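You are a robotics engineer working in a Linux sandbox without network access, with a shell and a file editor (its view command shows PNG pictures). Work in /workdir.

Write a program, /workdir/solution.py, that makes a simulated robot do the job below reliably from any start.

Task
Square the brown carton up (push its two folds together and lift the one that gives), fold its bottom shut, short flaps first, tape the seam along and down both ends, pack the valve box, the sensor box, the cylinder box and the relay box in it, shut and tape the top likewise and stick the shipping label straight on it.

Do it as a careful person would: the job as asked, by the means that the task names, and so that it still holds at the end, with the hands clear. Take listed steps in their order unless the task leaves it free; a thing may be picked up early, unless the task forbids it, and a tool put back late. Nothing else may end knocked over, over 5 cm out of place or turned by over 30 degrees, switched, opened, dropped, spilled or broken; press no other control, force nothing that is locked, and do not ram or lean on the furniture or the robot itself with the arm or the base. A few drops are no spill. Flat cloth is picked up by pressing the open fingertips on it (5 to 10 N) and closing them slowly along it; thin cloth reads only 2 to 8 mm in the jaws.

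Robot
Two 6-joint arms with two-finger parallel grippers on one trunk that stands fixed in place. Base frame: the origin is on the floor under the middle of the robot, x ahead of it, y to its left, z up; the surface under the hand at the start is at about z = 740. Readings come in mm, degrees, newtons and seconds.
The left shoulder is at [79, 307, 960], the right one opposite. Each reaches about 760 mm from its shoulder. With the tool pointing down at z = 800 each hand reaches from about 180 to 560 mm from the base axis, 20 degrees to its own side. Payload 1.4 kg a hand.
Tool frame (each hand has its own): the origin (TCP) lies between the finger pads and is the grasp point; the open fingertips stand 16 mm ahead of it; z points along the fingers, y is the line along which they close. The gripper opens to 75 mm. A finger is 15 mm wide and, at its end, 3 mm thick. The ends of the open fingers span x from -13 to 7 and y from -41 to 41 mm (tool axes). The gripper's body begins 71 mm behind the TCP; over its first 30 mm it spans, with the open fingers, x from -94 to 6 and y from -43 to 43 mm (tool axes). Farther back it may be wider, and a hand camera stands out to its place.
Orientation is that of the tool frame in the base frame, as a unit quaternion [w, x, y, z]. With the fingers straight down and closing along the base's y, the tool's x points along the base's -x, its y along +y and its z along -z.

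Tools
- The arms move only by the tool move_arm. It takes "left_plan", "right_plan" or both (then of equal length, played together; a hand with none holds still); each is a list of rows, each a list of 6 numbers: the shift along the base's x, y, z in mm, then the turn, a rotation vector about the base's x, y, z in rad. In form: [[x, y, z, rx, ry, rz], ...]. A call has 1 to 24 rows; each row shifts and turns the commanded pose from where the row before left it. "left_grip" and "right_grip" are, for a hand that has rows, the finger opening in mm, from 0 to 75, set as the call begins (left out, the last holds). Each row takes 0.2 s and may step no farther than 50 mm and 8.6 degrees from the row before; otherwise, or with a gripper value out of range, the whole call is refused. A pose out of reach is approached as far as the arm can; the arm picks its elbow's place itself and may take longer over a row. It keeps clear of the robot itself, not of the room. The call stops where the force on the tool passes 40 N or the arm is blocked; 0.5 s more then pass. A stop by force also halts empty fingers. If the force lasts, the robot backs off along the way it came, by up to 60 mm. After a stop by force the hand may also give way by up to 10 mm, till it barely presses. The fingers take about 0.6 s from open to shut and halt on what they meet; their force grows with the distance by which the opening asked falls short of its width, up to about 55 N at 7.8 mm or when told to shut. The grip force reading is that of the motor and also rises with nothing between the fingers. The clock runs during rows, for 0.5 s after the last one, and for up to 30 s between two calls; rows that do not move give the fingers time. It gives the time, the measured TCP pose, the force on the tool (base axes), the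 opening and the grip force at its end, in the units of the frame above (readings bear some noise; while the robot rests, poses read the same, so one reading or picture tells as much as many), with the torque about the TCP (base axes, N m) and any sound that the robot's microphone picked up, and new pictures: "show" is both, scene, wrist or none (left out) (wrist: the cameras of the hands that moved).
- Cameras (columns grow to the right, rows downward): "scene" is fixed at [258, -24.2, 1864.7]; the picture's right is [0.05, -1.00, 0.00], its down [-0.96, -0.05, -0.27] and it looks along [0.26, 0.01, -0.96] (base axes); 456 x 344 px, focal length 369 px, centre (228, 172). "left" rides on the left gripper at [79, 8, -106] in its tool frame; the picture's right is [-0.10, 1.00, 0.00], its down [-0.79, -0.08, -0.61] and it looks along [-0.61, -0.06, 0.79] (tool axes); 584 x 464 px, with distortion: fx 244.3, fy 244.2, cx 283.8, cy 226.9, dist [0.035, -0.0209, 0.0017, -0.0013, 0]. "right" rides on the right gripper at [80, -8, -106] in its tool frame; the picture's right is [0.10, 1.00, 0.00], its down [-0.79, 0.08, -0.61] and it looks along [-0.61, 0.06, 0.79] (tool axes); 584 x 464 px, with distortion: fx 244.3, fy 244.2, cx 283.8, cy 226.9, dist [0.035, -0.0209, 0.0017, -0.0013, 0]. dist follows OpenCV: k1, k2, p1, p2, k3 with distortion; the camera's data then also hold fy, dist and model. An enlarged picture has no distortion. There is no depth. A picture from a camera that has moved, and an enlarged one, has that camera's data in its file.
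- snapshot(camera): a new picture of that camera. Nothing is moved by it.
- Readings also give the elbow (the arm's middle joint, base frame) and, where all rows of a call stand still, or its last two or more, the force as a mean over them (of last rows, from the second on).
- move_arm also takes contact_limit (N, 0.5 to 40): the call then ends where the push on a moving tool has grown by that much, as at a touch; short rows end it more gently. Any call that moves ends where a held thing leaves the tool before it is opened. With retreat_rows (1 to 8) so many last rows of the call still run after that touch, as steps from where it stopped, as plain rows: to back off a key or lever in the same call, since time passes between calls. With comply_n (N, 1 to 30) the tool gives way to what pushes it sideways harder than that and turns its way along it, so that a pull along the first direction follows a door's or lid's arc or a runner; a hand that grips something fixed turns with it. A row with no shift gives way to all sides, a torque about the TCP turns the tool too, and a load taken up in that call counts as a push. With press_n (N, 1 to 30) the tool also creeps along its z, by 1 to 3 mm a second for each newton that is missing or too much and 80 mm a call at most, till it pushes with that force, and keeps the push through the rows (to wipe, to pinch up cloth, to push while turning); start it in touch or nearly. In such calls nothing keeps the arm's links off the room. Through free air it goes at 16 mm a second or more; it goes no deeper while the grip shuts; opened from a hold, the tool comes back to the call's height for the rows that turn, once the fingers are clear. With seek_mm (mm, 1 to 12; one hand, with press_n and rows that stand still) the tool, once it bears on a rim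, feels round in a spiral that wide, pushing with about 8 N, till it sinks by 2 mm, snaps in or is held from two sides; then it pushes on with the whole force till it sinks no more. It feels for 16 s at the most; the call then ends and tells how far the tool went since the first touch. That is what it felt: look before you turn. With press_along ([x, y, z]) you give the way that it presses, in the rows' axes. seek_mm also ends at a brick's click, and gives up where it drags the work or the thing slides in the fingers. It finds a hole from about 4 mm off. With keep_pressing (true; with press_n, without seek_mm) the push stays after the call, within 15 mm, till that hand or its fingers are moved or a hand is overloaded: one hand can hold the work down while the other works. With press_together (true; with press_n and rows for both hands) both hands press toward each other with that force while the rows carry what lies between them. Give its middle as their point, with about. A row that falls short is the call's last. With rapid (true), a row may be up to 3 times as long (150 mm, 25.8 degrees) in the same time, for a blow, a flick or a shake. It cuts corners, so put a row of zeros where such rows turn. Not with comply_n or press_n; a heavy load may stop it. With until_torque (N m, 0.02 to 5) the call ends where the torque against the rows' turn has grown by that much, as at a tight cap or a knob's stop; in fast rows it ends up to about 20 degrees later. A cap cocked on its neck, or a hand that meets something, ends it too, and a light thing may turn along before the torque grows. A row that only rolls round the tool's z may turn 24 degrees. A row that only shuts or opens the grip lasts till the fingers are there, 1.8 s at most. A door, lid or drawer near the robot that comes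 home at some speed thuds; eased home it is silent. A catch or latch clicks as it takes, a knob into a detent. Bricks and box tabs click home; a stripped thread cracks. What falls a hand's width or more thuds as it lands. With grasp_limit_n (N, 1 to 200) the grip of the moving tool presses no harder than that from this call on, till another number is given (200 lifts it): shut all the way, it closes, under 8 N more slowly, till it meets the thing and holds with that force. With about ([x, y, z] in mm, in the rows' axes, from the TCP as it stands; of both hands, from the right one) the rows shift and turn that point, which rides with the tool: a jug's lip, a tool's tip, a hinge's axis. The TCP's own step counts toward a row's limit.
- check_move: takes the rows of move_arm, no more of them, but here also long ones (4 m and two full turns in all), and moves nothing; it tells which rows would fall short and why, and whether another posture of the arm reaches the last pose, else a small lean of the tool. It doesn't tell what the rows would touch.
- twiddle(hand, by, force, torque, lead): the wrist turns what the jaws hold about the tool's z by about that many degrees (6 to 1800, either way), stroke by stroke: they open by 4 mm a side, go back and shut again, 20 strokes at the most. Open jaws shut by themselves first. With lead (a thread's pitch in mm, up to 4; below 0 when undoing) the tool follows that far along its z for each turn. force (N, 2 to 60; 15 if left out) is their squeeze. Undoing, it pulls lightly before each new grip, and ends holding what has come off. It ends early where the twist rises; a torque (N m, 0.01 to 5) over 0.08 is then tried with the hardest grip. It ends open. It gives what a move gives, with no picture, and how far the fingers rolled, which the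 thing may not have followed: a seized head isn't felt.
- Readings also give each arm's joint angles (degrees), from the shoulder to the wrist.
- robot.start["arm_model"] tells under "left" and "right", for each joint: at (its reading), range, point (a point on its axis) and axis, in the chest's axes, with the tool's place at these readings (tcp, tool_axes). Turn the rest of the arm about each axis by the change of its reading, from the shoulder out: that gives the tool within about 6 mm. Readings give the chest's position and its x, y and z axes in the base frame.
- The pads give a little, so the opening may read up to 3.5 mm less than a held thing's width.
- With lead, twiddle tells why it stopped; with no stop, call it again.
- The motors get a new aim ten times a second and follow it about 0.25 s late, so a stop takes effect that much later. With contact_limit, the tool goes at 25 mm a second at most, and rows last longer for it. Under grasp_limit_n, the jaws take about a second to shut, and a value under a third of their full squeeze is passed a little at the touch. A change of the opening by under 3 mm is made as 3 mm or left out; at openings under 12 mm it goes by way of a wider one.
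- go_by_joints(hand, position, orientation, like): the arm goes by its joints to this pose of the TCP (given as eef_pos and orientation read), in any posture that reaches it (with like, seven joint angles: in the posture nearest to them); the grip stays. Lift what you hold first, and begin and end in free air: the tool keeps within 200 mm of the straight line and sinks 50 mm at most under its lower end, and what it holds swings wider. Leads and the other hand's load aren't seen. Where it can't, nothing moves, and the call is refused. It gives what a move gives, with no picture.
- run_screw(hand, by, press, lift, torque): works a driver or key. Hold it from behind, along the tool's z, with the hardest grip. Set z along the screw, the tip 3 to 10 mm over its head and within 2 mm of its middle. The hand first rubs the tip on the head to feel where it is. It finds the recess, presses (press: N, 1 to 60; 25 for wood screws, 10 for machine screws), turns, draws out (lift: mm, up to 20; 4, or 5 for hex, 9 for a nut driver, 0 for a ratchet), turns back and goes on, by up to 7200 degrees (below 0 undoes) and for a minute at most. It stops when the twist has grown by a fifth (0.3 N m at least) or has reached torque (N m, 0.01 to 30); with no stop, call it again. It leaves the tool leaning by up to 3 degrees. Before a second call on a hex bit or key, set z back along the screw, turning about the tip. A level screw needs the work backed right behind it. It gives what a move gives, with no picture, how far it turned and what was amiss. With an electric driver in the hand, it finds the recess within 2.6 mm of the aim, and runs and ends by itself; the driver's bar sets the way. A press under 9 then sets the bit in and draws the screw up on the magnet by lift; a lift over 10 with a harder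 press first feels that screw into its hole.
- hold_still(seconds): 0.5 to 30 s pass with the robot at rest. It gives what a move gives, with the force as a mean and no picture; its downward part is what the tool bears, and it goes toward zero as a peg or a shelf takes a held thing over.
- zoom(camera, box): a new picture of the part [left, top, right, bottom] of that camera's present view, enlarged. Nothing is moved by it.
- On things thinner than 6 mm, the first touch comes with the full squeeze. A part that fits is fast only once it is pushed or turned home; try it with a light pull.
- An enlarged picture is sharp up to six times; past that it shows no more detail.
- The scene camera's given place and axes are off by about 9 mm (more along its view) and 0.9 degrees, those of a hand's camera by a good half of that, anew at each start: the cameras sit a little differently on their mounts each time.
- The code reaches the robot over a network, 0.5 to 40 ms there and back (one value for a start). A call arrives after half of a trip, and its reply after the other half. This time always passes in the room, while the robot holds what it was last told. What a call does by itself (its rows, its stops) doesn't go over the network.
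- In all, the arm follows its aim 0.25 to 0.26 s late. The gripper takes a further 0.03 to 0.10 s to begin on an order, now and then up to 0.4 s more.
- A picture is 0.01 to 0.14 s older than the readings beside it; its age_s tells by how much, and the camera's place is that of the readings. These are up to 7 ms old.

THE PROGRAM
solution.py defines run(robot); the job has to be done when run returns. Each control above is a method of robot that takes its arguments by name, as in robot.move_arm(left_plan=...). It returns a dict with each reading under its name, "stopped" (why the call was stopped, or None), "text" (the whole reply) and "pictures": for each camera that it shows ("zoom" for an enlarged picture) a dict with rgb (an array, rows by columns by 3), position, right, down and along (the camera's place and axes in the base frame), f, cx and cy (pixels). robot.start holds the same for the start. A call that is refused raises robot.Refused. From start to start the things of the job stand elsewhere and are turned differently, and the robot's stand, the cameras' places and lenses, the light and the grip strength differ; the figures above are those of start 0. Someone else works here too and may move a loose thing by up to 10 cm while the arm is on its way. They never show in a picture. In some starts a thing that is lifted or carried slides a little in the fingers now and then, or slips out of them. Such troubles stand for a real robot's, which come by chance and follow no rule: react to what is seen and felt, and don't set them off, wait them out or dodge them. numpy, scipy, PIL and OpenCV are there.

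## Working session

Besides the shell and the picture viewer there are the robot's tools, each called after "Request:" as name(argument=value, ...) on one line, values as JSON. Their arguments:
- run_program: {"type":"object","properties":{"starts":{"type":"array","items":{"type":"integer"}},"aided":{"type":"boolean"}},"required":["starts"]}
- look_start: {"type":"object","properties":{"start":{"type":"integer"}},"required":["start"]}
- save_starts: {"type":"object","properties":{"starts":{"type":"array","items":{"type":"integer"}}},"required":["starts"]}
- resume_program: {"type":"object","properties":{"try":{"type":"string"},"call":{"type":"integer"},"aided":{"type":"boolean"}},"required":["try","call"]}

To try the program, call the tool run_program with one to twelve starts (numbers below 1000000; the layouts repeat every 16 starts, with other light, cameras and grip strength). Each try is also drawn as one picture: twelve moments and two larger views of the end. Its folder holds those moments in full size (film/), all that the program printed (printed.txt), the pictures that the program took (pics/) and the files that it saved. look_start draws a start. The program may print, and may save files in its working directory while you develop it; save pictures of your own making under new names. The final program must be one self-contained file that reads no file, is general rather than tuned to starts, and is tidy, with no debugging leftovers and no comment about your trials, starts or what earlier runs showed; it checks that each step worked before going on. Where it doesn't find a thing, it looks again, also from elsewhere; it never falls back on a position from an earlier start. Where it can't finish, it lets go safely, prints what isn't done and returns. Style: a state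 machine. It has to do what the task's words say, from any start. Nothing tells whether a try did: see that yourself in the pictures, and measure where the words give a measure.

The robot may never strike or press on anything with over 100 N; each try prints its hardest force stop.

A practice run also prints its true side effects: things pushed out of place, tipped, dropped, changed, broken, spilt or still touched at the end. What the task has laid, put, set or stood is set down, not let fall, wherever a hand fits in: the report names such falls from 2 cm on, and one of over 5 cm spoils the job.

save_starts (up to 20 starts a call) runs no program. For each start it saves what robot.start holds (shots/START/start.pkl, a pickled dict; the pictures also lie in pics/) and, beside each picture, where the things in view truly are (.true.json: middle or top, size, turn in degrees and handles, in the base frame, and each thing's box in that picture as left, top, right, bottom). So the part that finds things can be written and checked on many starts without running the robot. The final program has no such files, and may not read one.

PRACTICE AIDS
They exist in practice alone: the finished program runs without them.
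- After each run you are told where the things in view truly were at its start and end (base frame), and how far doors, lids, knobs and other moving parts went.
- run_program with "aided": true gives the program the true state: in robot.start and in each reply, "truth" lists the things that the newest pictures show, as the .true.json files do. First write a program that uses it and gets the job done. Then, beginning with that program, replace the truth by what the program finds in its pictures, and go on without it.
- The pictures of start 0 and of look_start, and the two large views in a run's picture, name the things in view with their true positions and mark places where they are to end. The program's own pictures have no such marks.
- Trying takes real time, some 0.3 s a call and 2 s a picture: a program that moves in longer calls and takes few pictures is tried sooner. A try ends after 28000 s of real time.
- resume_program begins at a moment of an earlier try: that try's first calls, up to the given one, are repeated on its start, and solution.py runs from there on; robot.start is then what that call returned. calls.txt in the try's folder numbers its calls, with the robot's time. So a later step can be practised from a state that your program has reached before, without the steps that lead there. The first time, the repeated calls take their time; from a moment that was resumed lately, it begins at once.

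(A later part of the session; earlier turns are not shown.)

```bash
cd /workdir && ls && cat stub.py && cat harness.py && wc -l src/*.py && ls runs | tail -20
```

```text
__pycache__
build.py
ctx
data.py
dry.out
dry.py
e1.py
ed.py
facts.py
final.py
harness.py
lay.py
laymap.py
layouts.pkl
lg
log.txt
mont.py
o2.txt
old
ortho.py
pics
pv.py
py
rect.py
recview.py
regress.py
replay.py
runs
shape.py
shots
show.sh
solution.py
src
src_079
src_084
src_bak_059
start0
stub.py
surveytest.py
t.py
t1.py
t2.py
t3.py
tapes.py
topview.py
truth.py
v
viz.py
why.py
import sys; sys.path.insert(0,'/workdir')
from harness import play
def run(robot): play(robot,mishaps=4)
"""dev harness: logging, recording, resuming"""
import sys,os,pickle,time,glob,traceback,io; sys.path[:0]=['/workdir/src','/workdir']
import g_job as J
from g_job import *
from truth import *
import facts
_log=None
def log(*a,**k):
    global _log
    _log=_log or open('log.txt','a',buffering=1); print(*a,file=_log)
STD=('taken','time','left_','right_','chest','left joints allow','right joints allow','stops so far')
class Spy:
    def __init__(s,robot):
        s.r=robot; s.start=robot.start; s.Refused=robot.Refused; s.n=0; s.truth={}; s.ever={}; s.job=None; s.npic=0; s.rec=open('rec.pkl','wb'); s.take(robot.start)
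    def take(s,r):
        if r.get('truth'): s.truth={t['name']:t for t in r['truth']}; s.ever.update(s.truth); s.since={**getattr(s,'since',{}),**s.truth}
    def __getattr__(s,name):
        if name.startswith('__') or name=='since': raise AttributeError(name)
        f=getattr(s.r,name)
        def g(**k):
            r=f(**k); s.n+=1
            if name not in ('zoom','snapshot'): s.since={}
            s.take(r)
            ex=[l for l in r['text'].split('\n') if not l.startswith(STD) and 'times; it has' not in l and l.strip()]
            if ex: log(f'   [{s.n}] !{name}:',' | '.join(ex))
            for c,p in (r.get('pictures') or {}).items():
                s.npic+=1; s.dump('pic',dict(call=name,args=k,key=c,pic={**p,'rgb':cv2.imencode('.png',p['rgb'])[1].tobytes()}))
            return r
        return g
    def dump(s,kind,d): pickle.dump((kind,s.n,d),s.rec); s.rec.flush()
class LogArms(Arms):
    def play(s,paths,*a,**k):
        try: Arms.play(s,paths,*a,**k)
        finally:
            f=sys._getframe(1)
            while f.f_code.co_name in('move','drive','travel','go','roll','steer'): f=f.f_back
            w=s.robot.job.world; c=true_carton(s.robot.truth,w.carton) if s.robot.truth else None; t=say(c); same=t==getattr(s,'_t','?'); s._t=t
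            x=''
            if w.gun.hand and c and 'red tape gun' in s.robot.truth and 'right' in paths:
                g=w.gun.at(s.now('right')@w.gun.grasp); L=inv(c.lid()); x=f' roller goal{apply(inv(w.carton.lid())@s.aim("right")@w.gun.grasp,ROLLER).round()} true{apply(L@true_thing(s.robot.truth,g).T,ROLLER).round()}'
            if f.f_code.co_name=='push':
                v=f.f_back.f_locals; x=' N%.1f got%.0f lever%.0f'%(v['newtons'],*s.robot.job.on_flap(v['pair'],v['hand']))
            log(f'   [{s.robot.n}] {f.f_code.co_name} t{s.reply["time"]:.0f}',*[f"{h[0].upper()} lag{s.lag(h).round()} F{s.exerted(h,s.goal[h].at).round()} g{s.opening(h)}" for h in paths],x,'' if same else '| '+t)
class P(pickle.Pickler):
    def persistent_id(s,o): return 'robot' if isinstance(o,Spy) else None
    def reducer_override(s,o):
        if isinstance(o,View): return (object.__new__,(View,),{**{k:v for k,v in vars(o).items() if k not in('rgb','maps','light','blank')},'light':Shape(o.light.shape)})
        return NotImplemented
class Shape:
    def __init__(s,shape): s.shape=shape
def freeze(o): b=io.BytesIO(); P(b).dump((o,dict(BASE))); return b.getvalue()
def thaw(b,robot):
    u=pickle.Unpickler(io.BytesIO(b)); u.persistent_load=lambda i:robot; o,base=u.load(); BASE.update(base); upgrade(o); return o
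def records(f):
    with open(f,'rb') as h:
        while True:
            try: yield pickle.load(h)
            except Exception: return
def watch(E):
    look=E.look
    def logged(s,things,hands=(),*a,**k):
        R=s.robot; things=list(things); t0=time.process_time(); R.dump('look',dict(job=freeze(R.job),things=[t.name for t in things],hands=list(hands),a=a,k=k,state=R.job.state.__name__))
        out=look(s,things,hands,*a,**k); R.dump('seen',dict(truth=R.since,reply={k:v for k,v in s.arms.reply.items() if k!='pictures'}))
        log(f'   [{R.n}] look',''.join(h[0] for h in hands),f'cpu{time.process_time()-t0:.1f}',*[f'{t.name} {say(t)}'+(' MISSING' if t in out else '')+(f' err {wrong(t,true_thing(R.since,t))}' if R.since and t.T is not None else '')+' %d/%d;'%s.tally.get(t.name,(0,0)) for t in things])
        return out
    E.look=logged
    fit,search=E.fit,E.search
    def fit2(s,*a,**k):
        out=fit(s,*a,**k)
        if out and not k: log('      refuted',*[t.name+' %d/%d'%s.tally[t.name] for t in out])
        return out
    def search2(s,t,*a):
        out=search(s,t,*a); log(f'      search {t.name} {s.score:.2f} {say(t) if out else None}'); return out
    E.fit,E.search=fit2,search2
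    fp=E.find_packed
    def fp2(s,b):
        out=fp(s,b); t=s.robot.truth.get(b.name); log(f'      packed {b.name} {out} {b.stowed[:3,3].round()}',t and f"true {apply(inv(s.world.carton.lid()),t['centre']).round()} y{wrap(t['yaw']-deg(s.world.carton.yaw),180):.0f} tilt{t['tilt']}"); return out
    E.find_packed=fp2
    sh=E.bare
    def sh2(s,c,p):
        out=sh(s,c,p); log(f'      tape {c}',','.join(f'{x:.0f}' for x in (100*s.score).filled(-1))); return out
    E.bare=sh2
    rc=E.reconsider
    def rc2(s,t,*a):
        was=say(t); g=s.agreement[t]; rc(s,t,*a); log(f'      reconsider {t.name} {g:.2f}', 'same' if say(t)==was else f'{was} -> {say(t)}',getattr(t,'half',''))
    E.reconsider=rc2
def upgrade(j):
    for t in j.world.things+[j.world.board]: t.perch=getattr(t,'perch',0.)
    if not hasattr(j,'taken_with'):
        j.taken_with={t:t.grasp for t in j.world.things}; j.carton.taped=frozenset([-1] if 'bottom taped' in j.done else [])
        for t in j.world.things: t.dropped=t.borrowed=False; t.home=None
        j.gun.home=j.gun_home; j.packed=list(j.world.boxes) if 'boxes packed' in j.done else j.packed
        for b in j.packed: b.T=None
class Stop(Exception): pass
def frozen(run,call,kind='state',robot=None):
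    d=[d for k,n,d in records(glob.glob(f'/workdir/runs/{run}/rec.pkl')[0]) if k==kind and n<=call][-1]; return thaw(d['job'],robot)
def stepwise(job,say,rows=2):
    """from now on plays a few rows at a time and logs say()"""
    A=job.arms
    def play(s,paths,*a,**k):
        n=max(map(len,paths.values()))
        if k.get('rapid'): return Arms.play(s,paths,*a,**k)
        for i in range(0,n,rows): Arms.play(s,{h:p[i:i+rows] or p[-1:] for h,p in paths.items()},*a,**k); log(f'   [{s.robot.n}]',say())
    LogArms.play=play
def play(robot,resume=None,until=None,mishaps=99,then=None,first=None):
    """resume=(try, call); until=(state name, end)"""
    R=Spy(robot); E=J.Eyes; watch(E); t0=time.time()
    def said(*a): log('!!',*a); print(*a)
    J.print=said
    def wrap_state(name,f):
        def g(s):
            R.dump('state',dict(job=freeze(s),state=name)); log(f'== [{R.n}] {name} t{s.arms.reply["time"]:.0f} wall{time.time()-t0:.0f} pics{R.npic}')
            if until in((name,s.end),name) or sum(s.mishaps.values())-m0>=mishaps: raise Stop
            return f(s)
        g.__name__=name; return g
    import inspect,re
    for name in set(re.findall(r'self\.(\w+)(?![\w(.\[])',''.join(l for l in inspect.getsourcelines(Job)[0] if ' return ' in l),re.M))|{'survey','turn_over'}:
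        if callable(getattr(Job,name,None)): setattr(Job,name,wrap_state(name,getattr(Job,name)))
    if resume:
        d=[d for kind,n,d in records(glob.glob(f'/workdir/runs/{resume[0]}*/rec.pkl')[0]) if kind=='state' and n==resume[1]][0]
        job=thaw(d['job'],R); R.n=resume[1]; upgrade(job)
    else:
        arms,world=LogArms(R),World(); job=Job(arms,world,E(R,arms,world))
    R.job=job; m0=sum(job.mishaps.values())
    try:
        if first: first(job)
        job.run()
    except Stop:
        if then: then(job)
    except Exception: log(traceback.format_exc()); print('CRASH')
    log(f'== [{R.n}] end t{job.arms.reply["time"]:.0f} wall{time.time()-t0:.0f} pics{R.npic}')
def trace(job,state,rows=2):
    """stepwise log of the fingertips in the true carton's frame for the slow moves"""
    A=job.arms; w=job.world
    def tell():
        R=A.robot; R.snapshot(camera='scene'); c=true_carton(R.truth,w.carton)
        if not c: return '?'
        L=inv(c.lid()); B=inv(w.carton.lid()); r=B[:3,:3]
        return ' '.join(f'{h[0].upper()} at{apply(L,A.tip(h)).round()} lag{(r@A.lag(h)).round()} F{(r@A.exerted(h)).round()}' for h in SIDE)+f' C{apply(B,c.lid()[:3,3]).round()} '+say(c).split(') ')[1]
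    stepwise(job,tell,rows)
def ends(job,name):
    """enlarged pictures of the carton's ends from the hands' cameras, and from above"""
    A=job.arms; R=A.robot; c=job.carton; ims=[]
    for h in SIDE:
        v=job.eyes.hand_view(h); job.eyes.place([v]); p,d=v.project(apply(c.lid(),vec(SIDE[h]*END,0,-50))); r=100*v.f[0]/d
        try: ims.append(R.zoom(camera=h,box=[int(x) for x in np.clip([p[0]-1.25*r,p[1]-r,p[0]+1.25*r,p[1]+r],0,[584,464]*2)])['pictures']['zoom']['rgb'])
        except Exception as e: log('zoom',h,p,e)
    p,d=job.eyes.overview.project(c.p); ims.append(R.zoom(camera='scene',box=[int(x) for x in (p[0]-80,p[1]-60,p[0]+80,p[1]+60)])['pictures']['zoom']['rgb'])
    cv2.imwrite(name+'.png',np.hstack([cv2.resize(i,(400,310),interpolation=cv2.INTER_AREA) for i in ims])[...,::-1])
def at(run,state,nth=0):
    import re
    n=int(re.findall(r'== \[(\d+)\] %s '%state,open(f'/workdir/runs/{run}/log.txt').read())[nth]); return frozen(run,n)
   127 src/a_geometry.py
   214 src/b_arms.py
   318 src/c_things.py
   228 src/d_room.py
   371 src/e_strokes.py
   453 src/f_eyes.py
   688 src/g_job.py
  2399 total
079_start9
080_start1
081_start1
082_start1
083_start1
084_start0
084_start10
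084_start11
084_start4
084_start5
084_start6
084_start7
084_start8
085_start12
085_start13
085_start14
085_start15
085_start4
085_start6
085_start7
```

```bash
cd /workdir && cat src/g_job.py
```

```text
from f_eyes import *
# ---------------------------------------------------------------- the job

PARKED = {"left": frame(vec(270, 400, 975), -UP, x=vec(-0.6, 0.8, 0)), "right": frame(vec(130, -600, 975), -UP, x=-AHEAD)}
LOOKOUTS = [(hand, frame(vec(400, y, 1000), toward(-UP, AHEAD, 25), x=-AHEAD)) for hand, y in (("right", -620), ("left", 200), ("right", -220))]
LOOSE = ("carton", *BOXES)
STEPS = ["carton squared", "bottom shut", "bottom taped", "boxes packed", "top shut", "top taped", "tape gun put back", "label stuck on"]


def spots_around(x, y, yaw, xs, ys, yaws, height=0.0, per_degree=2.0):
    """Poses on a grid over the table, each led by its cost, the nearest to the one wished for first."""
    grid = sorted((np.hypot(a - x, b - y) + per_degree * abs(wrap(c - yaw, 360)), a, b, c) for a in xs for b in ys for c in yaws)
    return ((cost / 10, pose(vec(a, b, TABLE + height), rz(rad(c)))) for cost, a, b, c in grid)


def spots_near(T):
    """Poses that still count as that place, each led by its cost."""
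    return [(abs(turn) / 2 + norm(shift) / 3, shifted(turned(T, rad(turn) * UP, T[:3, 3]), shift))
            for turn in (0, 7, -7, 14, -14, 19) for shift in (ZERO, vec(-14, 10, 0), vec(-24, 16, 0))]


def first_spot(spots, good, purpose):
    """The good spot of least cost; to ease off from the room (mm) that is wished for costs as well."""
    graded = sorted(((cost + 2 * ease, T, ease) for cost, T in spots for ease in (0, 4, 8)), key=lambda spot: spot[0])
    spot = next((T for _, T, ease in graded if good(T, ease)), None)
    require(spot is not None, f"no room to {purpose}")
    return spot


class Skills:
    """What the states of the job share: getting to things, looking at them, taking them and setting them down."""

    def __init__(self, arms, world, eyes):
        self.arms, self.world, self.eyes = arms, world, eyes
        self.mover = Mover(arms, world)
        self.carton, self.gun, self.label = world.carton, world.gun, world.label
        self.taken_from, self.taken_with, self.chosen = {}, {}, None

    def go(self, goals, grip=None):
        """Takes these hands to their goals, and an idle one out of the way."""
        idle = {h: T for h, T in PARKED.items() if not self.world.held(h) and not self.arms.goal[h].force.any()}
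        self.mover.travel({**idle, **goals}, grip)

    def park(self):
        self.go({})

    def find(self, *things):
        """Looks for the things with the hands out of the way, then with the hands' cameras from elsewhere."""
        self.park()
        missing = self.eyes.look(things, everywhere=True)
        for hand, T in LOOKOUTS:
            if missing and self.mover.can(looking(hand, T), 10):
                self.go({hand: T}, {hand: 75})
                missing = self.eyes.look(missing, [hand], everywhere=True)
        require(not missing, "cannot find the " + " and the ".join(thing.name for thing in missing))

    def approach(self, build, thing, *more, held=()):
        """Brings the hands to the start of a stroke on a thing, looks at it from there and gives the stroke's ways."""
        for _ in range(3):
            stroke = build(thing, *more)
            self.chosen = self.mover.choose(stroke)
            starts = {h: way[0].pose for h, way in stroke.ways(self.chosen).items()}
            self.go(starts, {h: stroke.grip[h] for h in starts if h in stroke.grip})
            require(thing not in self.eyes.look([thing, *held], starts), f"the {thing.name} is not where it was")
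            stroke = build(thing, *more)
            ways = stroke.ways(self.chosen)
            moved = max(span(starts[h], ways[h][0].pose, 25, 12) for h in ways)
            if moved < 1 and self.mover.slack(stroke, self.chosen, self.mover.room(stroke)) > -6:
                if moved > 0.25:
                    self.arms.move(piece(ways, 0, 1))
                return ways
        raise Trouble(f"cannot get ready to {stroke.what}")

    def best_taking(self, thing, offers, need=5.0):
        """The widest spare opening with which the thing can be taken; None if it cannot."""
        return next((spare for spare in (32, 22, 14) if self.mover.can(taking(thing, offers, spare), need)), None)

    def handy(self, thing, offers):
        """Whether the thing can be taken there easily, with the jaws square to it."""
        return self.mover.can(taking(thing, offers)._replace(options=[(*offer, 0, 0) for offer in offers]), 16)

    def take(self, thing, offers):
        ways = self.approach(taking, thing, offers, self.best_taking(thing, offers) or 14)
        hand, grip = self.chosen[:2]
        self.arms.move(piece(ways, 1, 3), mm=18)
        require(-11 < self.arms.grip(hand, 0, thing.squeeze) - thing.width < 13, f"the grip missed the {thing.name}")
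        self.taken_from[thing], self.taken_with[thing] = thing.place, inv(grip)
        if not thing.borrowed:
            thing.home, thing.borrowed = thing.place, True
        self.hold(hand, thing, inv(grip))
        self.arms.move(piece(ways, 3), mm=18)
        require(-11 < self.arms.opening(hand) - thing.width < 6, f"the {thing.name} does not sit in the jaws")

    def hold(self, hand, thing, grasp):
        thing.hand, thing.grasp = hand, grasp
        self.arms.weight[hand] = (thing.weight, apply(grasp, thing.balance))

    def check_hold(self, thing):
        require(span(thing.grasp, self.taken_with[thing], 16, thing.swivel + 3) < 1, f"the {thing.name} has slid in the fingers")

    def let_go(self, thing, spare):
        hand, thing.hand = thing.hand, None
        thing.T, thing.perch = self.arms.now(hand) @ thing.grasp, 0.0
        self.arms.weight[hand] = (0.0, ZERO)
        self.arms.play({hand: [self.arms.aim(hand)] * 2}, {hand: min(self.arms.opening(hand) + spare, 75)})

    def set_down(self, thing, spots):
        hand = thing.hand
        stroke = setting_down(thing, hand, inv(thing.grasp), spots)
        spot, = self.mover.choose(stroke)
        above, down, off = stroke.ways([spot])[hand]
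        self.go({hand: above.pose})
        self.arms.move({hand: [down, Push(down.pose, -(thing.weight + 1) * UP, self.arms.weight[hand][1])]}, mm=14)
        self.let_go(thing, 20)
        thing.T = spot
        thing.borrowed = not thing.at_home
        self.arms.move({hand: off}, mm=22)

    def free_spots(self, thing, spots, zone=(), margin=18.0):
        """Those of the spots that lie on the table, clear of the other things and of the zone."""
        room = Room(self.world.blocks() + list(zone), ignore=(thing.name, "table"))
        shape = np.vstack([moved_balls(pose(lift * UP), thing.balls()) for lift in (0, 45)])
        for cost, T in spots:
            if T[0, 3] > self.world.near + 35 and T[1, 3] < self.world.left - 30 and room.gap(moved_balls(T, shape)) > margin:
                yield cost, T

    def round_trips(self, thing, offers, spots):
        """Those of the (cost, hand, grip) that can both take the thing and set it down at one of the spots."""
        return [(cost, hand, grip) for cost, hand, grip in offers if self.mover.can(taking(thing, [(0, hand, grip)], 14), -4)
                and self.mover.can(setting_down(thing, hand, grip, spots), 8)]

    def relocate(self, thing, spots, hands=tuple(SIDE)):
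        spots = list(itertools.islice(spots, 70))
        self.take(thing, self.round_trips(thing, [(cost, hand, grip) for hand in hands for cost, grip in grips(thing)], spots))
        self.set_down(thing, spots)

    def put_back(self, thing):
        place = self.taken_from[thing]
        turned_round = [(40, turned(place, rad(turn) * UP, place[:3, 3])) for turn in range(45, 360, 45)]
        self.set_down(thing, [(0, place), *self.free_spots(thing, spots_near(place) + turned_round, margin=2)])

    def back_off(self):
        """After a mishap: takes all force off the hands, lets go of what they pinch and draws them back."""
        arms = self.arms
        for hand in SIDE:
            arms.ease(hand)
        arms.play({hand: [arms.aim(hand)] for hand in SIDE})
        for hand in SIDE:
            thing, here = self.world.held(hand), arms.aim(hand)
            if thing and arms.opening(hand) < thing.width / 2:
                self.let_go(thing, 30)
                thing.dropped = True
            elif not thing and arms.pinching(hand):
                arms.grip(hand, min(arms.opening(hand) + 35, 75))
            for rise, back in ((60, 30), (30, 30), (30, 0), (0, 30)):
                T = shifted(here, rise * UP - back * here[:3, 2])
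                if here[2, 3] < 970 and ik(hand, T)[1] > 0:
                    with contextlib.suppress(Trouble):
                        arms.move({hand: T}, mm=20)
                        break

    def empty_hands(self):
        """Sets what the hands hold down where it came from."""
        for thing in filter(None, map(self.world.held, SIDE)):
            if thing is not self.label:
                self.eyes.look([thing], [thing.hand])
                self.put_back(thing)


class Job(Skills):
    """The state machine: each state is a method that does one step, checks it and returns the next state."""

    def __init__(self, arms, world, eyes):
        super().__init__(arms, world, eyes)
        self.state, self.end, self.step = self.survey, BOTTOM, None
        self.visits, self.mishaps = Counter(), Counter()
        self.done, self.packed, self.folded, self.creased = set(), [], set(), set()
        self.flat_spot = self.open_spot = self.standing_spot = self.taping_spot = self.packing_spot = None
        self.spot = None  # where the squared carton ought to stand by now

    def run(self):
        shaken = False
        while self.state:
            step = self.step = (self.state.__name__, self.end, len(self.packed))
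            self.visits[step] += 1
            try:
                if shaken:
                    self.recover()
                    shaken = False
                if self.visits[step] > 10 or self.mishaps[step] > 4:
                    break
                self.state = self.state()
            except (Trouble, self.arms.robot.Refused) as trouble:
                print(f"{step[0]}: {trouble}")
                self.mishaps[step] += 1
                shaken = True
                if self.mishaps[step] > 6:
                    break
        self.finish()

    def finish(self):
        """Leaves the hands empty and clear, and tells what is not done."""
        for tidy_up in (self.back_off, self.empty_hands, self.park) if self.state else ():
            with contextlib.suppress(Trouble, self.arms.robot.Refused):
                tidy_up()
        missing = [step for step in STEPS if step not in self.done]
        print("not done: " + ", ".join(missing) if missing else "all done")

    def recover(self):
        """Frees the hands, finds everything afresh and puts the work place in order."""
        self.back_off()
        if self.flat_spot is not None:
            self.eyes.look([self.carton], SIDE, everywhere=True)
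        self.park()
        self.empty_hands()
        self.park()
        for hand in SIDE:
            self.arms.start_afresh(hand)
        if self.flat_spot is not None:
            self.eyes.look([self.gun, *self.unpacked()], everywhere=True)
            self.find(self.carton)
        if self.spot is not None:
            self.clear_zone()
            if self.astray(18, 5) and self.mover.can(carrying(self.carton, self.spot, 0), -4):
                self.carry(self.spot, 0)

    def unpacked(self):
        return [box for box in self.world.boxes if box not in self.packed]

    def astray(self, mm, degrees):
        return span(self.carton.T, self.on_spot(self.spot, self.carton.quarters).T, mm, degrees) > 1

    # ---- getting ready

    def survey(self):
        self.find(self.carton, self.world.feeder, *self.world.boxes)
        require(self.eyes.find_table(), "cannot find the back of the table")
        self.find(self.gun)
        places = range(400, 500, 10), range(-270, -60, 20)
        self.standing_spot = first_spot(spots_around(430, -130, 118, *places, (106, 112, 118)), self.good_for_standing, "fold the flaps")
        self.taping_spot = first_spot(spots_around(455, -150, 128, *places, (125, 128, 131)), self.good_for_taping, "tape the carton")
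        self.packing_spot = first_spot(spots_around(440, -230, 112, *places, (104, 112, 120)), self.good_for_packing, "pack the carton")
        folds = range(330, 540, 15), range(-270, 40, 20), range(76, 125, 8)
        self.open_spot = first_spot(spots_around(450, min(self.world.left - 330, -70), 92, *folds), self.good_for_opening, "stand the carton up")
        self.flat_spot = first_spot(spots_around(*self.open_spot[:2, 3], 92, *folds), self.good_for_squaring, "square the carton")
        return self.slide

    def on_spot(self, spot, quarters):
        carton = self.carton.opened(90)
        return carton.at(carton.resting(spot[:3, 3], heading(spot[:3, 0]), quarters))

    def clear_of_fixtures(self, carton, margin):
        return Room(self.world.blocks(), ignore=("table", *LOOSE)).gap(moved_balls(carton.T, carton.balls())) > margin

    def fits(self, carton, ease):
        return carton.p[0] > self.world.near + 80 and self.clear_of_fixtures(carton, 10 - ease)

    def can_fold(self, carton, pair, need):
        carton = carton.at(carton.T)
        carton.set_flaps(SHORT, carton.upper, 94 * (pair == LONG))
        halfway = carton.at(carton.T)
        halfway.set_flaps(["left"], carton.upper, SPRUNG[SHORT])
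        turns = [(carton, SIDE)] if pair == LONG else [(carton, ["left"]), (halfway, ["right"])]
        return all(self.mover.can(folding(c, pair, hands), need, LOOSE) for c, hands in turns)

    def can_tape(self, carton, need, ignore=()):
        grasp = inv(taping_grips(self.gun)[0][2])
        strokes = taping(carton, grasp, UP_AND_OVER + OVER_THE_EDGE + DOWN_THE_END + CUT + AWAY + OFF), steadying(carton, grasp)
        return all(self.mover.can(stroke, need, ignore) for stroke in strokes)

    def good_for_taping(self, spot, ease):
        cartons = [self.on_spot(spot @ pose(R=rz(rad(turn))), quarters) for turn in (-3, 4) for quarters in (0, 2)]
        return (all(self.fits(c, ease) and self.can_tape(c, 7 - ease, LOOSE) and self.can_fold(c, LONG, 6 - ease) for c in cartons)
                and self.mover.can(creasing(self.on_spot(self.standing_spot, 2), "right", cartons[1]), 10 - ease, LOOSE)
                and self.mover.can(carrying(cartons[-1], self.standing_spot, 1), 0, LOOSE))

    def good_for_folding(self, carton, ease):
        return (self.fits(carton, ease) and self.can_fold(carton, SHORT, 8 - ease)
                and all(self.mover.can(creasing(carton, wall), 10 - ease, LOOSE) for wall in SHORT))

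    def good_for_standing(self, spot, ease):
        return self.clear_of_fixtures(self.on_spot(spot, 1.8), 18 - 2 * ease) and self.good_for_folding(self.on_spot(spot, 2), ease)

    def good_for_packing(self, spot, ease):
        return (self.good_for_folding(self.on_spot(spot, 0), ease)
< truncated lines 286-380 >
...e(not flat or 360 < (arms.tip("left") - arms.tip("right")) @ along < 398, "the fingers missed the folds")
        return ways

    def stand(self):
        carton = self.carton
        if carton.quarters == 2:
            self.spot = self.standing_spot
            return self.fold_short_flaps
        require(carton.quarters == 1, "the carton has fallen over")
        ways = self.approach(standing, carton, self.standing_spot)
        self.arms.move(piece(ways, 1, 2), mm=16)
        require(1.5 < self.arms.grip("left", 0) < 6, "the pinch missed the flap")
        self.arms.move(piece(ways, 2, -1), mm=20, degrees=5)
        if norm(self.arms.lag("left")) > 30:
            self.arms.move({"left": ways["left"][-3:0:-1]}, mm=20, degrees=5)
            raise Trouble("the carton caught on something")
        self.arms.grip("left", 34)
        self.arms.move(piece(ways, -1), mm=18)
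        carton.T = self.on_spot(self.standing_spot, 2).T
        self.find(carton)
        return self.stand

    # ---- shutting an end

    def on_flap(self, pair, hand):
        """The angle of this hand's fingertips about its flap's hinge, and their distance from it."""
        hinge, out = hinge_of(pair, hand)
        p = apply(inv(self.carton.lid()), self.arms.tip(hand)) - hinge
        lever = np.hypot(p @ out, p[2])
        return max(deg(np.arctan2(-p @ out, p[2]) + 5 / lever), 0), lever

    def fold(self, pair, hand, final):
        """Flaps differ, the arms are soft and the carton slides, so each push starts from where they have got to."""
        arms, carton, other = self.arms, self.carton, OTHER[hand]
        arms.move(folding(carton, pair, [hand], TO_THE_FLAP[1:]).ways(self.chosen), mm=10)
        first, sag = carton.at(carton.T), {h: pose(arms.lag(h) * UP) for h in SIDE}
        out = first.lid()[:3, :3] @ hinge_of(pair, other)[1]

        def push(*step):
            arms.move({h: placed(sag[h], folding(c, pair, [hand], [step]).ways(self.chosen)[h]) for h, c in ((hand, carton), (other, first))}, mm=10)
        newtons, got = 3.5, 0
        for _ in range(20):
            aim = min(got + LEAD, final)
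            push(aim, newtons * np.interp(aim, *YIELDING))
            carton.T = shifted(first.T, max(-arms.lag(other) @ out, 0) * out)
            got, lever = self.on_flap(pair, hand)
            newtons = np.clip(newtons + 0.1 * (aim - got), 2, 14)
            slipped = lever > FLAP + 8 or max(norm(arms.lag(h)) for h in SIDE) > 40
            if got > final - 9 or slipped:
                break
        if got < final - 22 or slipped:
            arms.move({h: arms.now(h) for h in SIDE})
            arms.move({h: shifted(arms.aim(h), (carton.lid()[2, 3] + FLAP + 12 - arms.tip(h)[2]) * UP) for h in (SIDE if pair == LONG else [hand])}, mm=14)
            carton.set_flaps([carton.wall_at(pair, hand)], self.end, min(got / 2, SPRUNG[pair]))
            raise Trouble("a flap did not fold")
        push(final, newtons * np.interp(final, *YIELDING) + 1.5)
        arms.move(folding(carton, pair, [hand], OFF_THE_FLAP).ways(self.chosen), mm=14)
        carton.set_flaps([carton.wall_at(pair, hand)], self.end, SPRUNG[pair])

    def fold_short_flaps(self):
        for hand in SIDE:
            if hand not in self.folded:
                self.approach(folding, self.carton, SHORT, [hand])
                self.fold(SHORT, hand, 112)
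                self.folded.add(hand)
        return self.crease

    def crease(self):
        """A short flap springs back too far for the long ones to pass, unless it is once pinched flat against its wall.

        The last pinch also draws the carton to where it is taped.
        """
        arms, carton = self.arms, self.carton
        wall = "right" if "left" in self.creased else "left"
        for box in self.packed:
            distance = -SIDE[wall] * min(in_the_sweep(box, wall) + 10, 32)
            if in_the_sweep(box, wall) > -3 and self.visits[self.step] < 6 and self.mover.can(nudging(carton, box, distance), -4):
                self.nudge(box, distance)
                return self.crease
        kick = pose(R=rz(rad(0 if self.packed else -5)))  # the flap kicks an empty carton round as it is let go
        goal = self.on_spot(self.taping_spot @ kick, carton.quarters) if wall == "right" else None
        way = self.approach(creasing, carton, wall, goal)["right"]
        arms.move({"right": way[1:4]}, mm=12)
        pinched = arms.grip("right", 0)
        flat = 4.5 < pinched < 12
        if flat and goal:
            self.spot, carton.T = self.taping_spot, goal.T
            arms.move({"right": way[4]}, mm=10, degrees=3)
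        elif flat:
            arms.wait(2)
        arms.grip("right", 60)
        arms.move({"right": way[5:] if flat else way[2::-1]}, mm=22)
        if pinched < 4.5 and self.mishaps[self.step] % 2:
            self.folded.discard(wall)
            self.state = self.fold_short_flaps
        require(flat, f"the {wall} flap was not pinched flat")
        carton.set_flaps([wall], self.end, 94)
        self.creased.add(wall)
        return self.crease if wall == "left" else self.fold_long_flaps

    def nudge(self, box, distance):
        ways = self.approach(nudging, self.carton, box, distance)
        self.arms.move(piece(ways, 1, 4), mm=20)
        before = self.arms.tip("right")
        self.arms.move(piece(ways, 4, 7), mm=8)
        box.stowed = shifted(box.stowed, ((self.arms.tip("right") - before) @ self.carton.T[:3, 0]) * ALONG)
        self.arms.move(piece(ways, 7), mm=25)
        self.look_inside(box)

    def fold_long_flaps(self):
        self.approach(folding, self.carton, LONG, SIDE)
        self.fold(LONG, "left", 94)
        self.arms.move(folding(self.carton, LONG, SIDE, TO_THE_FLAP[:1]).ways(self.chosen), mm=20)
        self.fold(LONG, "right", 94)
        self.find(self.carton)
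        self.done.add("top shut" if self.end == TOP else "bottom shut")
        return self.fetch_gun

    # ---- taping

    def fetch_gun(self):
        gun = self.gun
        require(self.can_tape(self.carton, 0), "the carton stands badly for taping")
        offers = self.round_trips(gun, taping_grips(gun), spots_near(gun.place))
        if self.best_taking(gun, offers):
            self.take(gun, offers)
            return self.tape
        spots = spots_around(450, -560, 30, range(390, 570, 20), range(min(int(gun.p[1]), -560), -440, 20), (10, 20, 30, 40), gun.p[2] - TABLE)
        free = self.free_spots(gun, spots, self.zone(), 45)
        self.relocate(gun, (spot for spot in free if self.handy(gun.at(spot[1]), taping_grips(gun))), ["right"])
        return self.fetch_gun

    def roll(self, moments, mm=12, trim=ZERO):
        """Drives the gun through these moments; tells whether its roller got there."""
        self.arms.move({"right": placed(pose(trim), taping(self.carton, self.gun.grasp, moments).ways()["right"])}, mm=mm, degrees=4)
        return norm(self.arms.lag("right") - trim) < 28

    def steer(self, moments):
        """Rolls along the seam, aiming off by what the soft arm falls short."""
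        trim = ZERO
        for moment in moments:
            require(self.roll([moment], 10, trim), "the roller left the seam")
            trim = np.clip(0.3 * trim + 0.7 * self.arms.lag("right"), -12, 12) * (1, 1, 0)

    def hold_flaps_shut(self):
        """Gives the way by which the left hand then comes off them."""
        arms, carton = self.arms, self.carton
        above, halfway, shut = self.approach(holding_shut, carton)["left"]
        sprung = carton.flap("front", self.end) < 72
        if sprung:
            arms.move({"left": halfway}, mm=12)
        arms.move({"left": [shut] if sprung else [shut.pose, shut]}, mm=10, grip={"left": 30})
        arms.wait()
        if abs(arms.lag("left")[2]) > 15 or arms.opening("left") > 34:
            self.state = self.fold_long_flaps
            raise Trouble("the flaps do not shut")
        carton.set_flaps(LONG, self.end, 90)
        return [shut.pose, shifted(above.pose, 60 * carton.T[:3, 0])]

    def tape(self):
        arms, carton, gun = self.arms, self.carton, self.gun
        if not gun.hand:
            return self.fetch_gun
        off_the_flaps = self.hold_flaps_shut()
        self.mover.travel({"right": taping(carton, gun.grasp, UP_AND_OVER).ways()["right"][0].pose})
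        require(not self.eyes.look([carton, gun], SIDE), "lost sight of the tape gun or the carton")
        self.check_hold(gun)
        self.roll(UP_AND_OVER[:1])
        require(self.roll(UP_AND_OVER[1:], 9) and "rip" in arms.heard, "no tape came off the roll")
        self.steer(TO_THE_MIDDLE)
        carton.taped |= {self.end}
        arms.move({"left": off_the_flaps}, mm=25)
        self.mover.travel({"left": PARKED["left"]})
        self.roll(LEAN_FORWARD)
        self.eyes.look([carton, gun], ["right"])
        steady = self.approach(steadying, carton, gun.grasp)["left"]
        arms.move({"left": steady[1:]}, mm=15)
        self.steer(ON_TO_THE_END)
        self.roll(OVER_THE_EDGE, 7)
        for farther in (6, 12, 18, 24):
            if arms.lag("right")[2] < -4:  # the roller still sits on the edge
                self.roll(OVER_THE_EDGE[-1:], 7, farther * (carton.T[:3, 0] - UP / 4))
        went_down = self.roll(DOWN_THE_END, 7)
        self.roll(CUT + AWAY, 12)
        arms.move({"left": steady[1::-1]}, mm=20)
        self.mover.travel({"left": PARKED["left"]})
        self.roll(OFF, 25)
        require(went_down, "the tape did not go down the second end")
        return self.check_tape

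    def check_tape(self):
        """Tapes anew unless tape shows along the seam and down both ends; if that stays in doubt and the flaps hold, it goes on at last."""
        carton = self.carton
        if self.gun.hand:
            self.put_back(self.gun)
        self.find(carton)
        if min(carton.flap(wall, self.end) for wall in LONG) < 80:
            return self.fetch_gun
        on_seam = self.eyes.tape_on_seam()
        strokes = {hand: stroke for hand in SIDE if self.mover.can(stroke := viewing_end(carton, hand))}
        self.go({hand: stroke.ways(self.mover.choose(stroke))[hand][0].pose for hand, stroke in strokes.items()}, dict.fromkeys(SIDE, 75))
        require(not self.eyes.look([carton], strokes), "the carton is not where it was")
        if on_seam and all(map(self.eyes.tape_on_end, strokes)):
            self.done.add("top taped" if self.end == TOP else "bottom taped")
        elif self.visits[self.step] < 3:
            return self.fetch_gun
        return self.return_gun if self.end == TOP else self.turn_over

    def return_gun(self):
        self.find(self.gun)
        if not self.gun.at_home:
            self.relocate(self.gun, spots_near(self.gun.home), ["right"])
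            return self.return_gun
        self.done.add("tape gun put back")
        return self.peel_label

    # ---- packing

    def carry(self, spot, roll):
        carton = self.carton
        ways = self.approach(carrying, carton, spot, roll)
        self.arms.move(piece(ways, 1, 3), mm=12)
        apart = (self.arms.tip("left") - self.arms.tip("right")) @ carton.T[:3, 0]
        require(abs(apart - 2 * END) < 22, "the hands missed the carton's ends")
        self.arms.move(piece(ways, 3), mm=16, degrees=7.6)
        self.spot, carton.T = spot, self.on_spot(spot, carton.quarters + roll).T
        require(not self.eyes.look([carton], SIDE), "the carton did not come along")

    def turn_over(self):
        if self.carton.quarters == 0:
            self.end, self.folded, self.creased = TOP, set(), set()
            return self.pack
        self.carry(self.packing_spot if self.carton.quarters == 3 else self.standing_spot, 1)
        return self.turn_over

    def pack(self):
        box = next((box for box in self.world.boxes if box not in self.packed), None)
        if not box:
            self.done.add("boxes packed")
            return self.fold_short_flaps
        offers = packing_grips(box)
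        if not self.best_taking(box, offers):
            self.relocate(box, (spot for spot in self.box_spots(box) if self.handy(box.at(spot[1]), offers)))
            return self.pack
        self.take(box, offers)
        ways = self.approach(packing, self.carton, box, held=[box])
        self.check_hold(box)
        self.arms.move(piece(ways, 1, 3), mm=22)
        self.arms.move(piece(ways, 3, -3), mm=10)
        require(abs(self.arms.lag("right")[2]) < 14, f"the {box.name} does not go down")
        self.let_go(box, 10)
        box.T, box.stowed = None, inv(self.carton.lid()) @ pose(box.p, rz(box.yaw))
        box.stowed[2, 3] = BERTHS[box.name].floor + box.height
        self.packed.append(box)
        self.arms.move(piece(ways, -3), mm=22)
        if not self.look_inside(box) and not self.eyes.look([box], everywhere=True) and norm(box.p - self.carton.p) > 110:
            self.packed.remove(box)
        else:
            box.T = None
        return self.pack

    def look_inside(self, box):
        """Sees where a packed box lies, with the right hand over it; tells whether it shows."""
        self.arms.grip("right", 75)
        require(not self.eyes.look([self.carton], ["right"]), "the carton is not where it was")
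        return self.eyes.find_packed(box)

    # ---- labelling

    def peel_label(self):
        label, feeder = self.label, self.world.feeder
        if label.hand:
            return self.stick_label
        ways = self.approach(peeling, feeder, self.carton)
        self.arms.move(piece(ways, 1, 2), mm=10)
        self.arms.grip("left", 0)
        tool = self.arms.now("left")
        droop = rad(self.chosen[0] + 8) * cross(UP, level(tool[:3, 2]))
        label.T, feeder.loaded = turned(feeder.T @ feeder.offered(), droop, self.arms.tip("left")), False
        self.hold("left", label, inv(tool) @ label.T)
        self.arms.move(piece(ways, 2, 4), mm=8)
        return self.stick_label

    def stick_label(self):
        label, arms = self.label, self.arms
        if self.eyes.look([label]):
            self.let_go(label, 30)
            label.T, self.world.feeder.loaded, self.state = None, True, self.peel_label
            raise Trouble("the label did not come along")
        ways = self.approach(labelling, self.carton, label, held=[label])
        arms.move(piece(ways, 1, 5), mm=10)
        self.let_go(label, 12)
        label.T, self.state = self.carton.lid() @ LABEL_PLACE, self.check_label
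        arms.move(piece(ways, 5), mm=10)
        self.park()
        arms.move({"right": dabbing(self.carton, self.chosen)}, mm=16)
        return self.check_label

    def check_label(self):
        self.find(self.carton)
        require(not self.eyes.look([self.label]), "the label is not on the carton")
        require(abs(wrap(self.label.yaw - self.carton.yaw, np.pi)) < rad(8), "the label is askew")
        self.done.add("label stuck on")
        return None


def run(robot):
    arms, world = Arms(robot), World()
    Job(arms, world, Eyes(robot, arms, world)).run()
```

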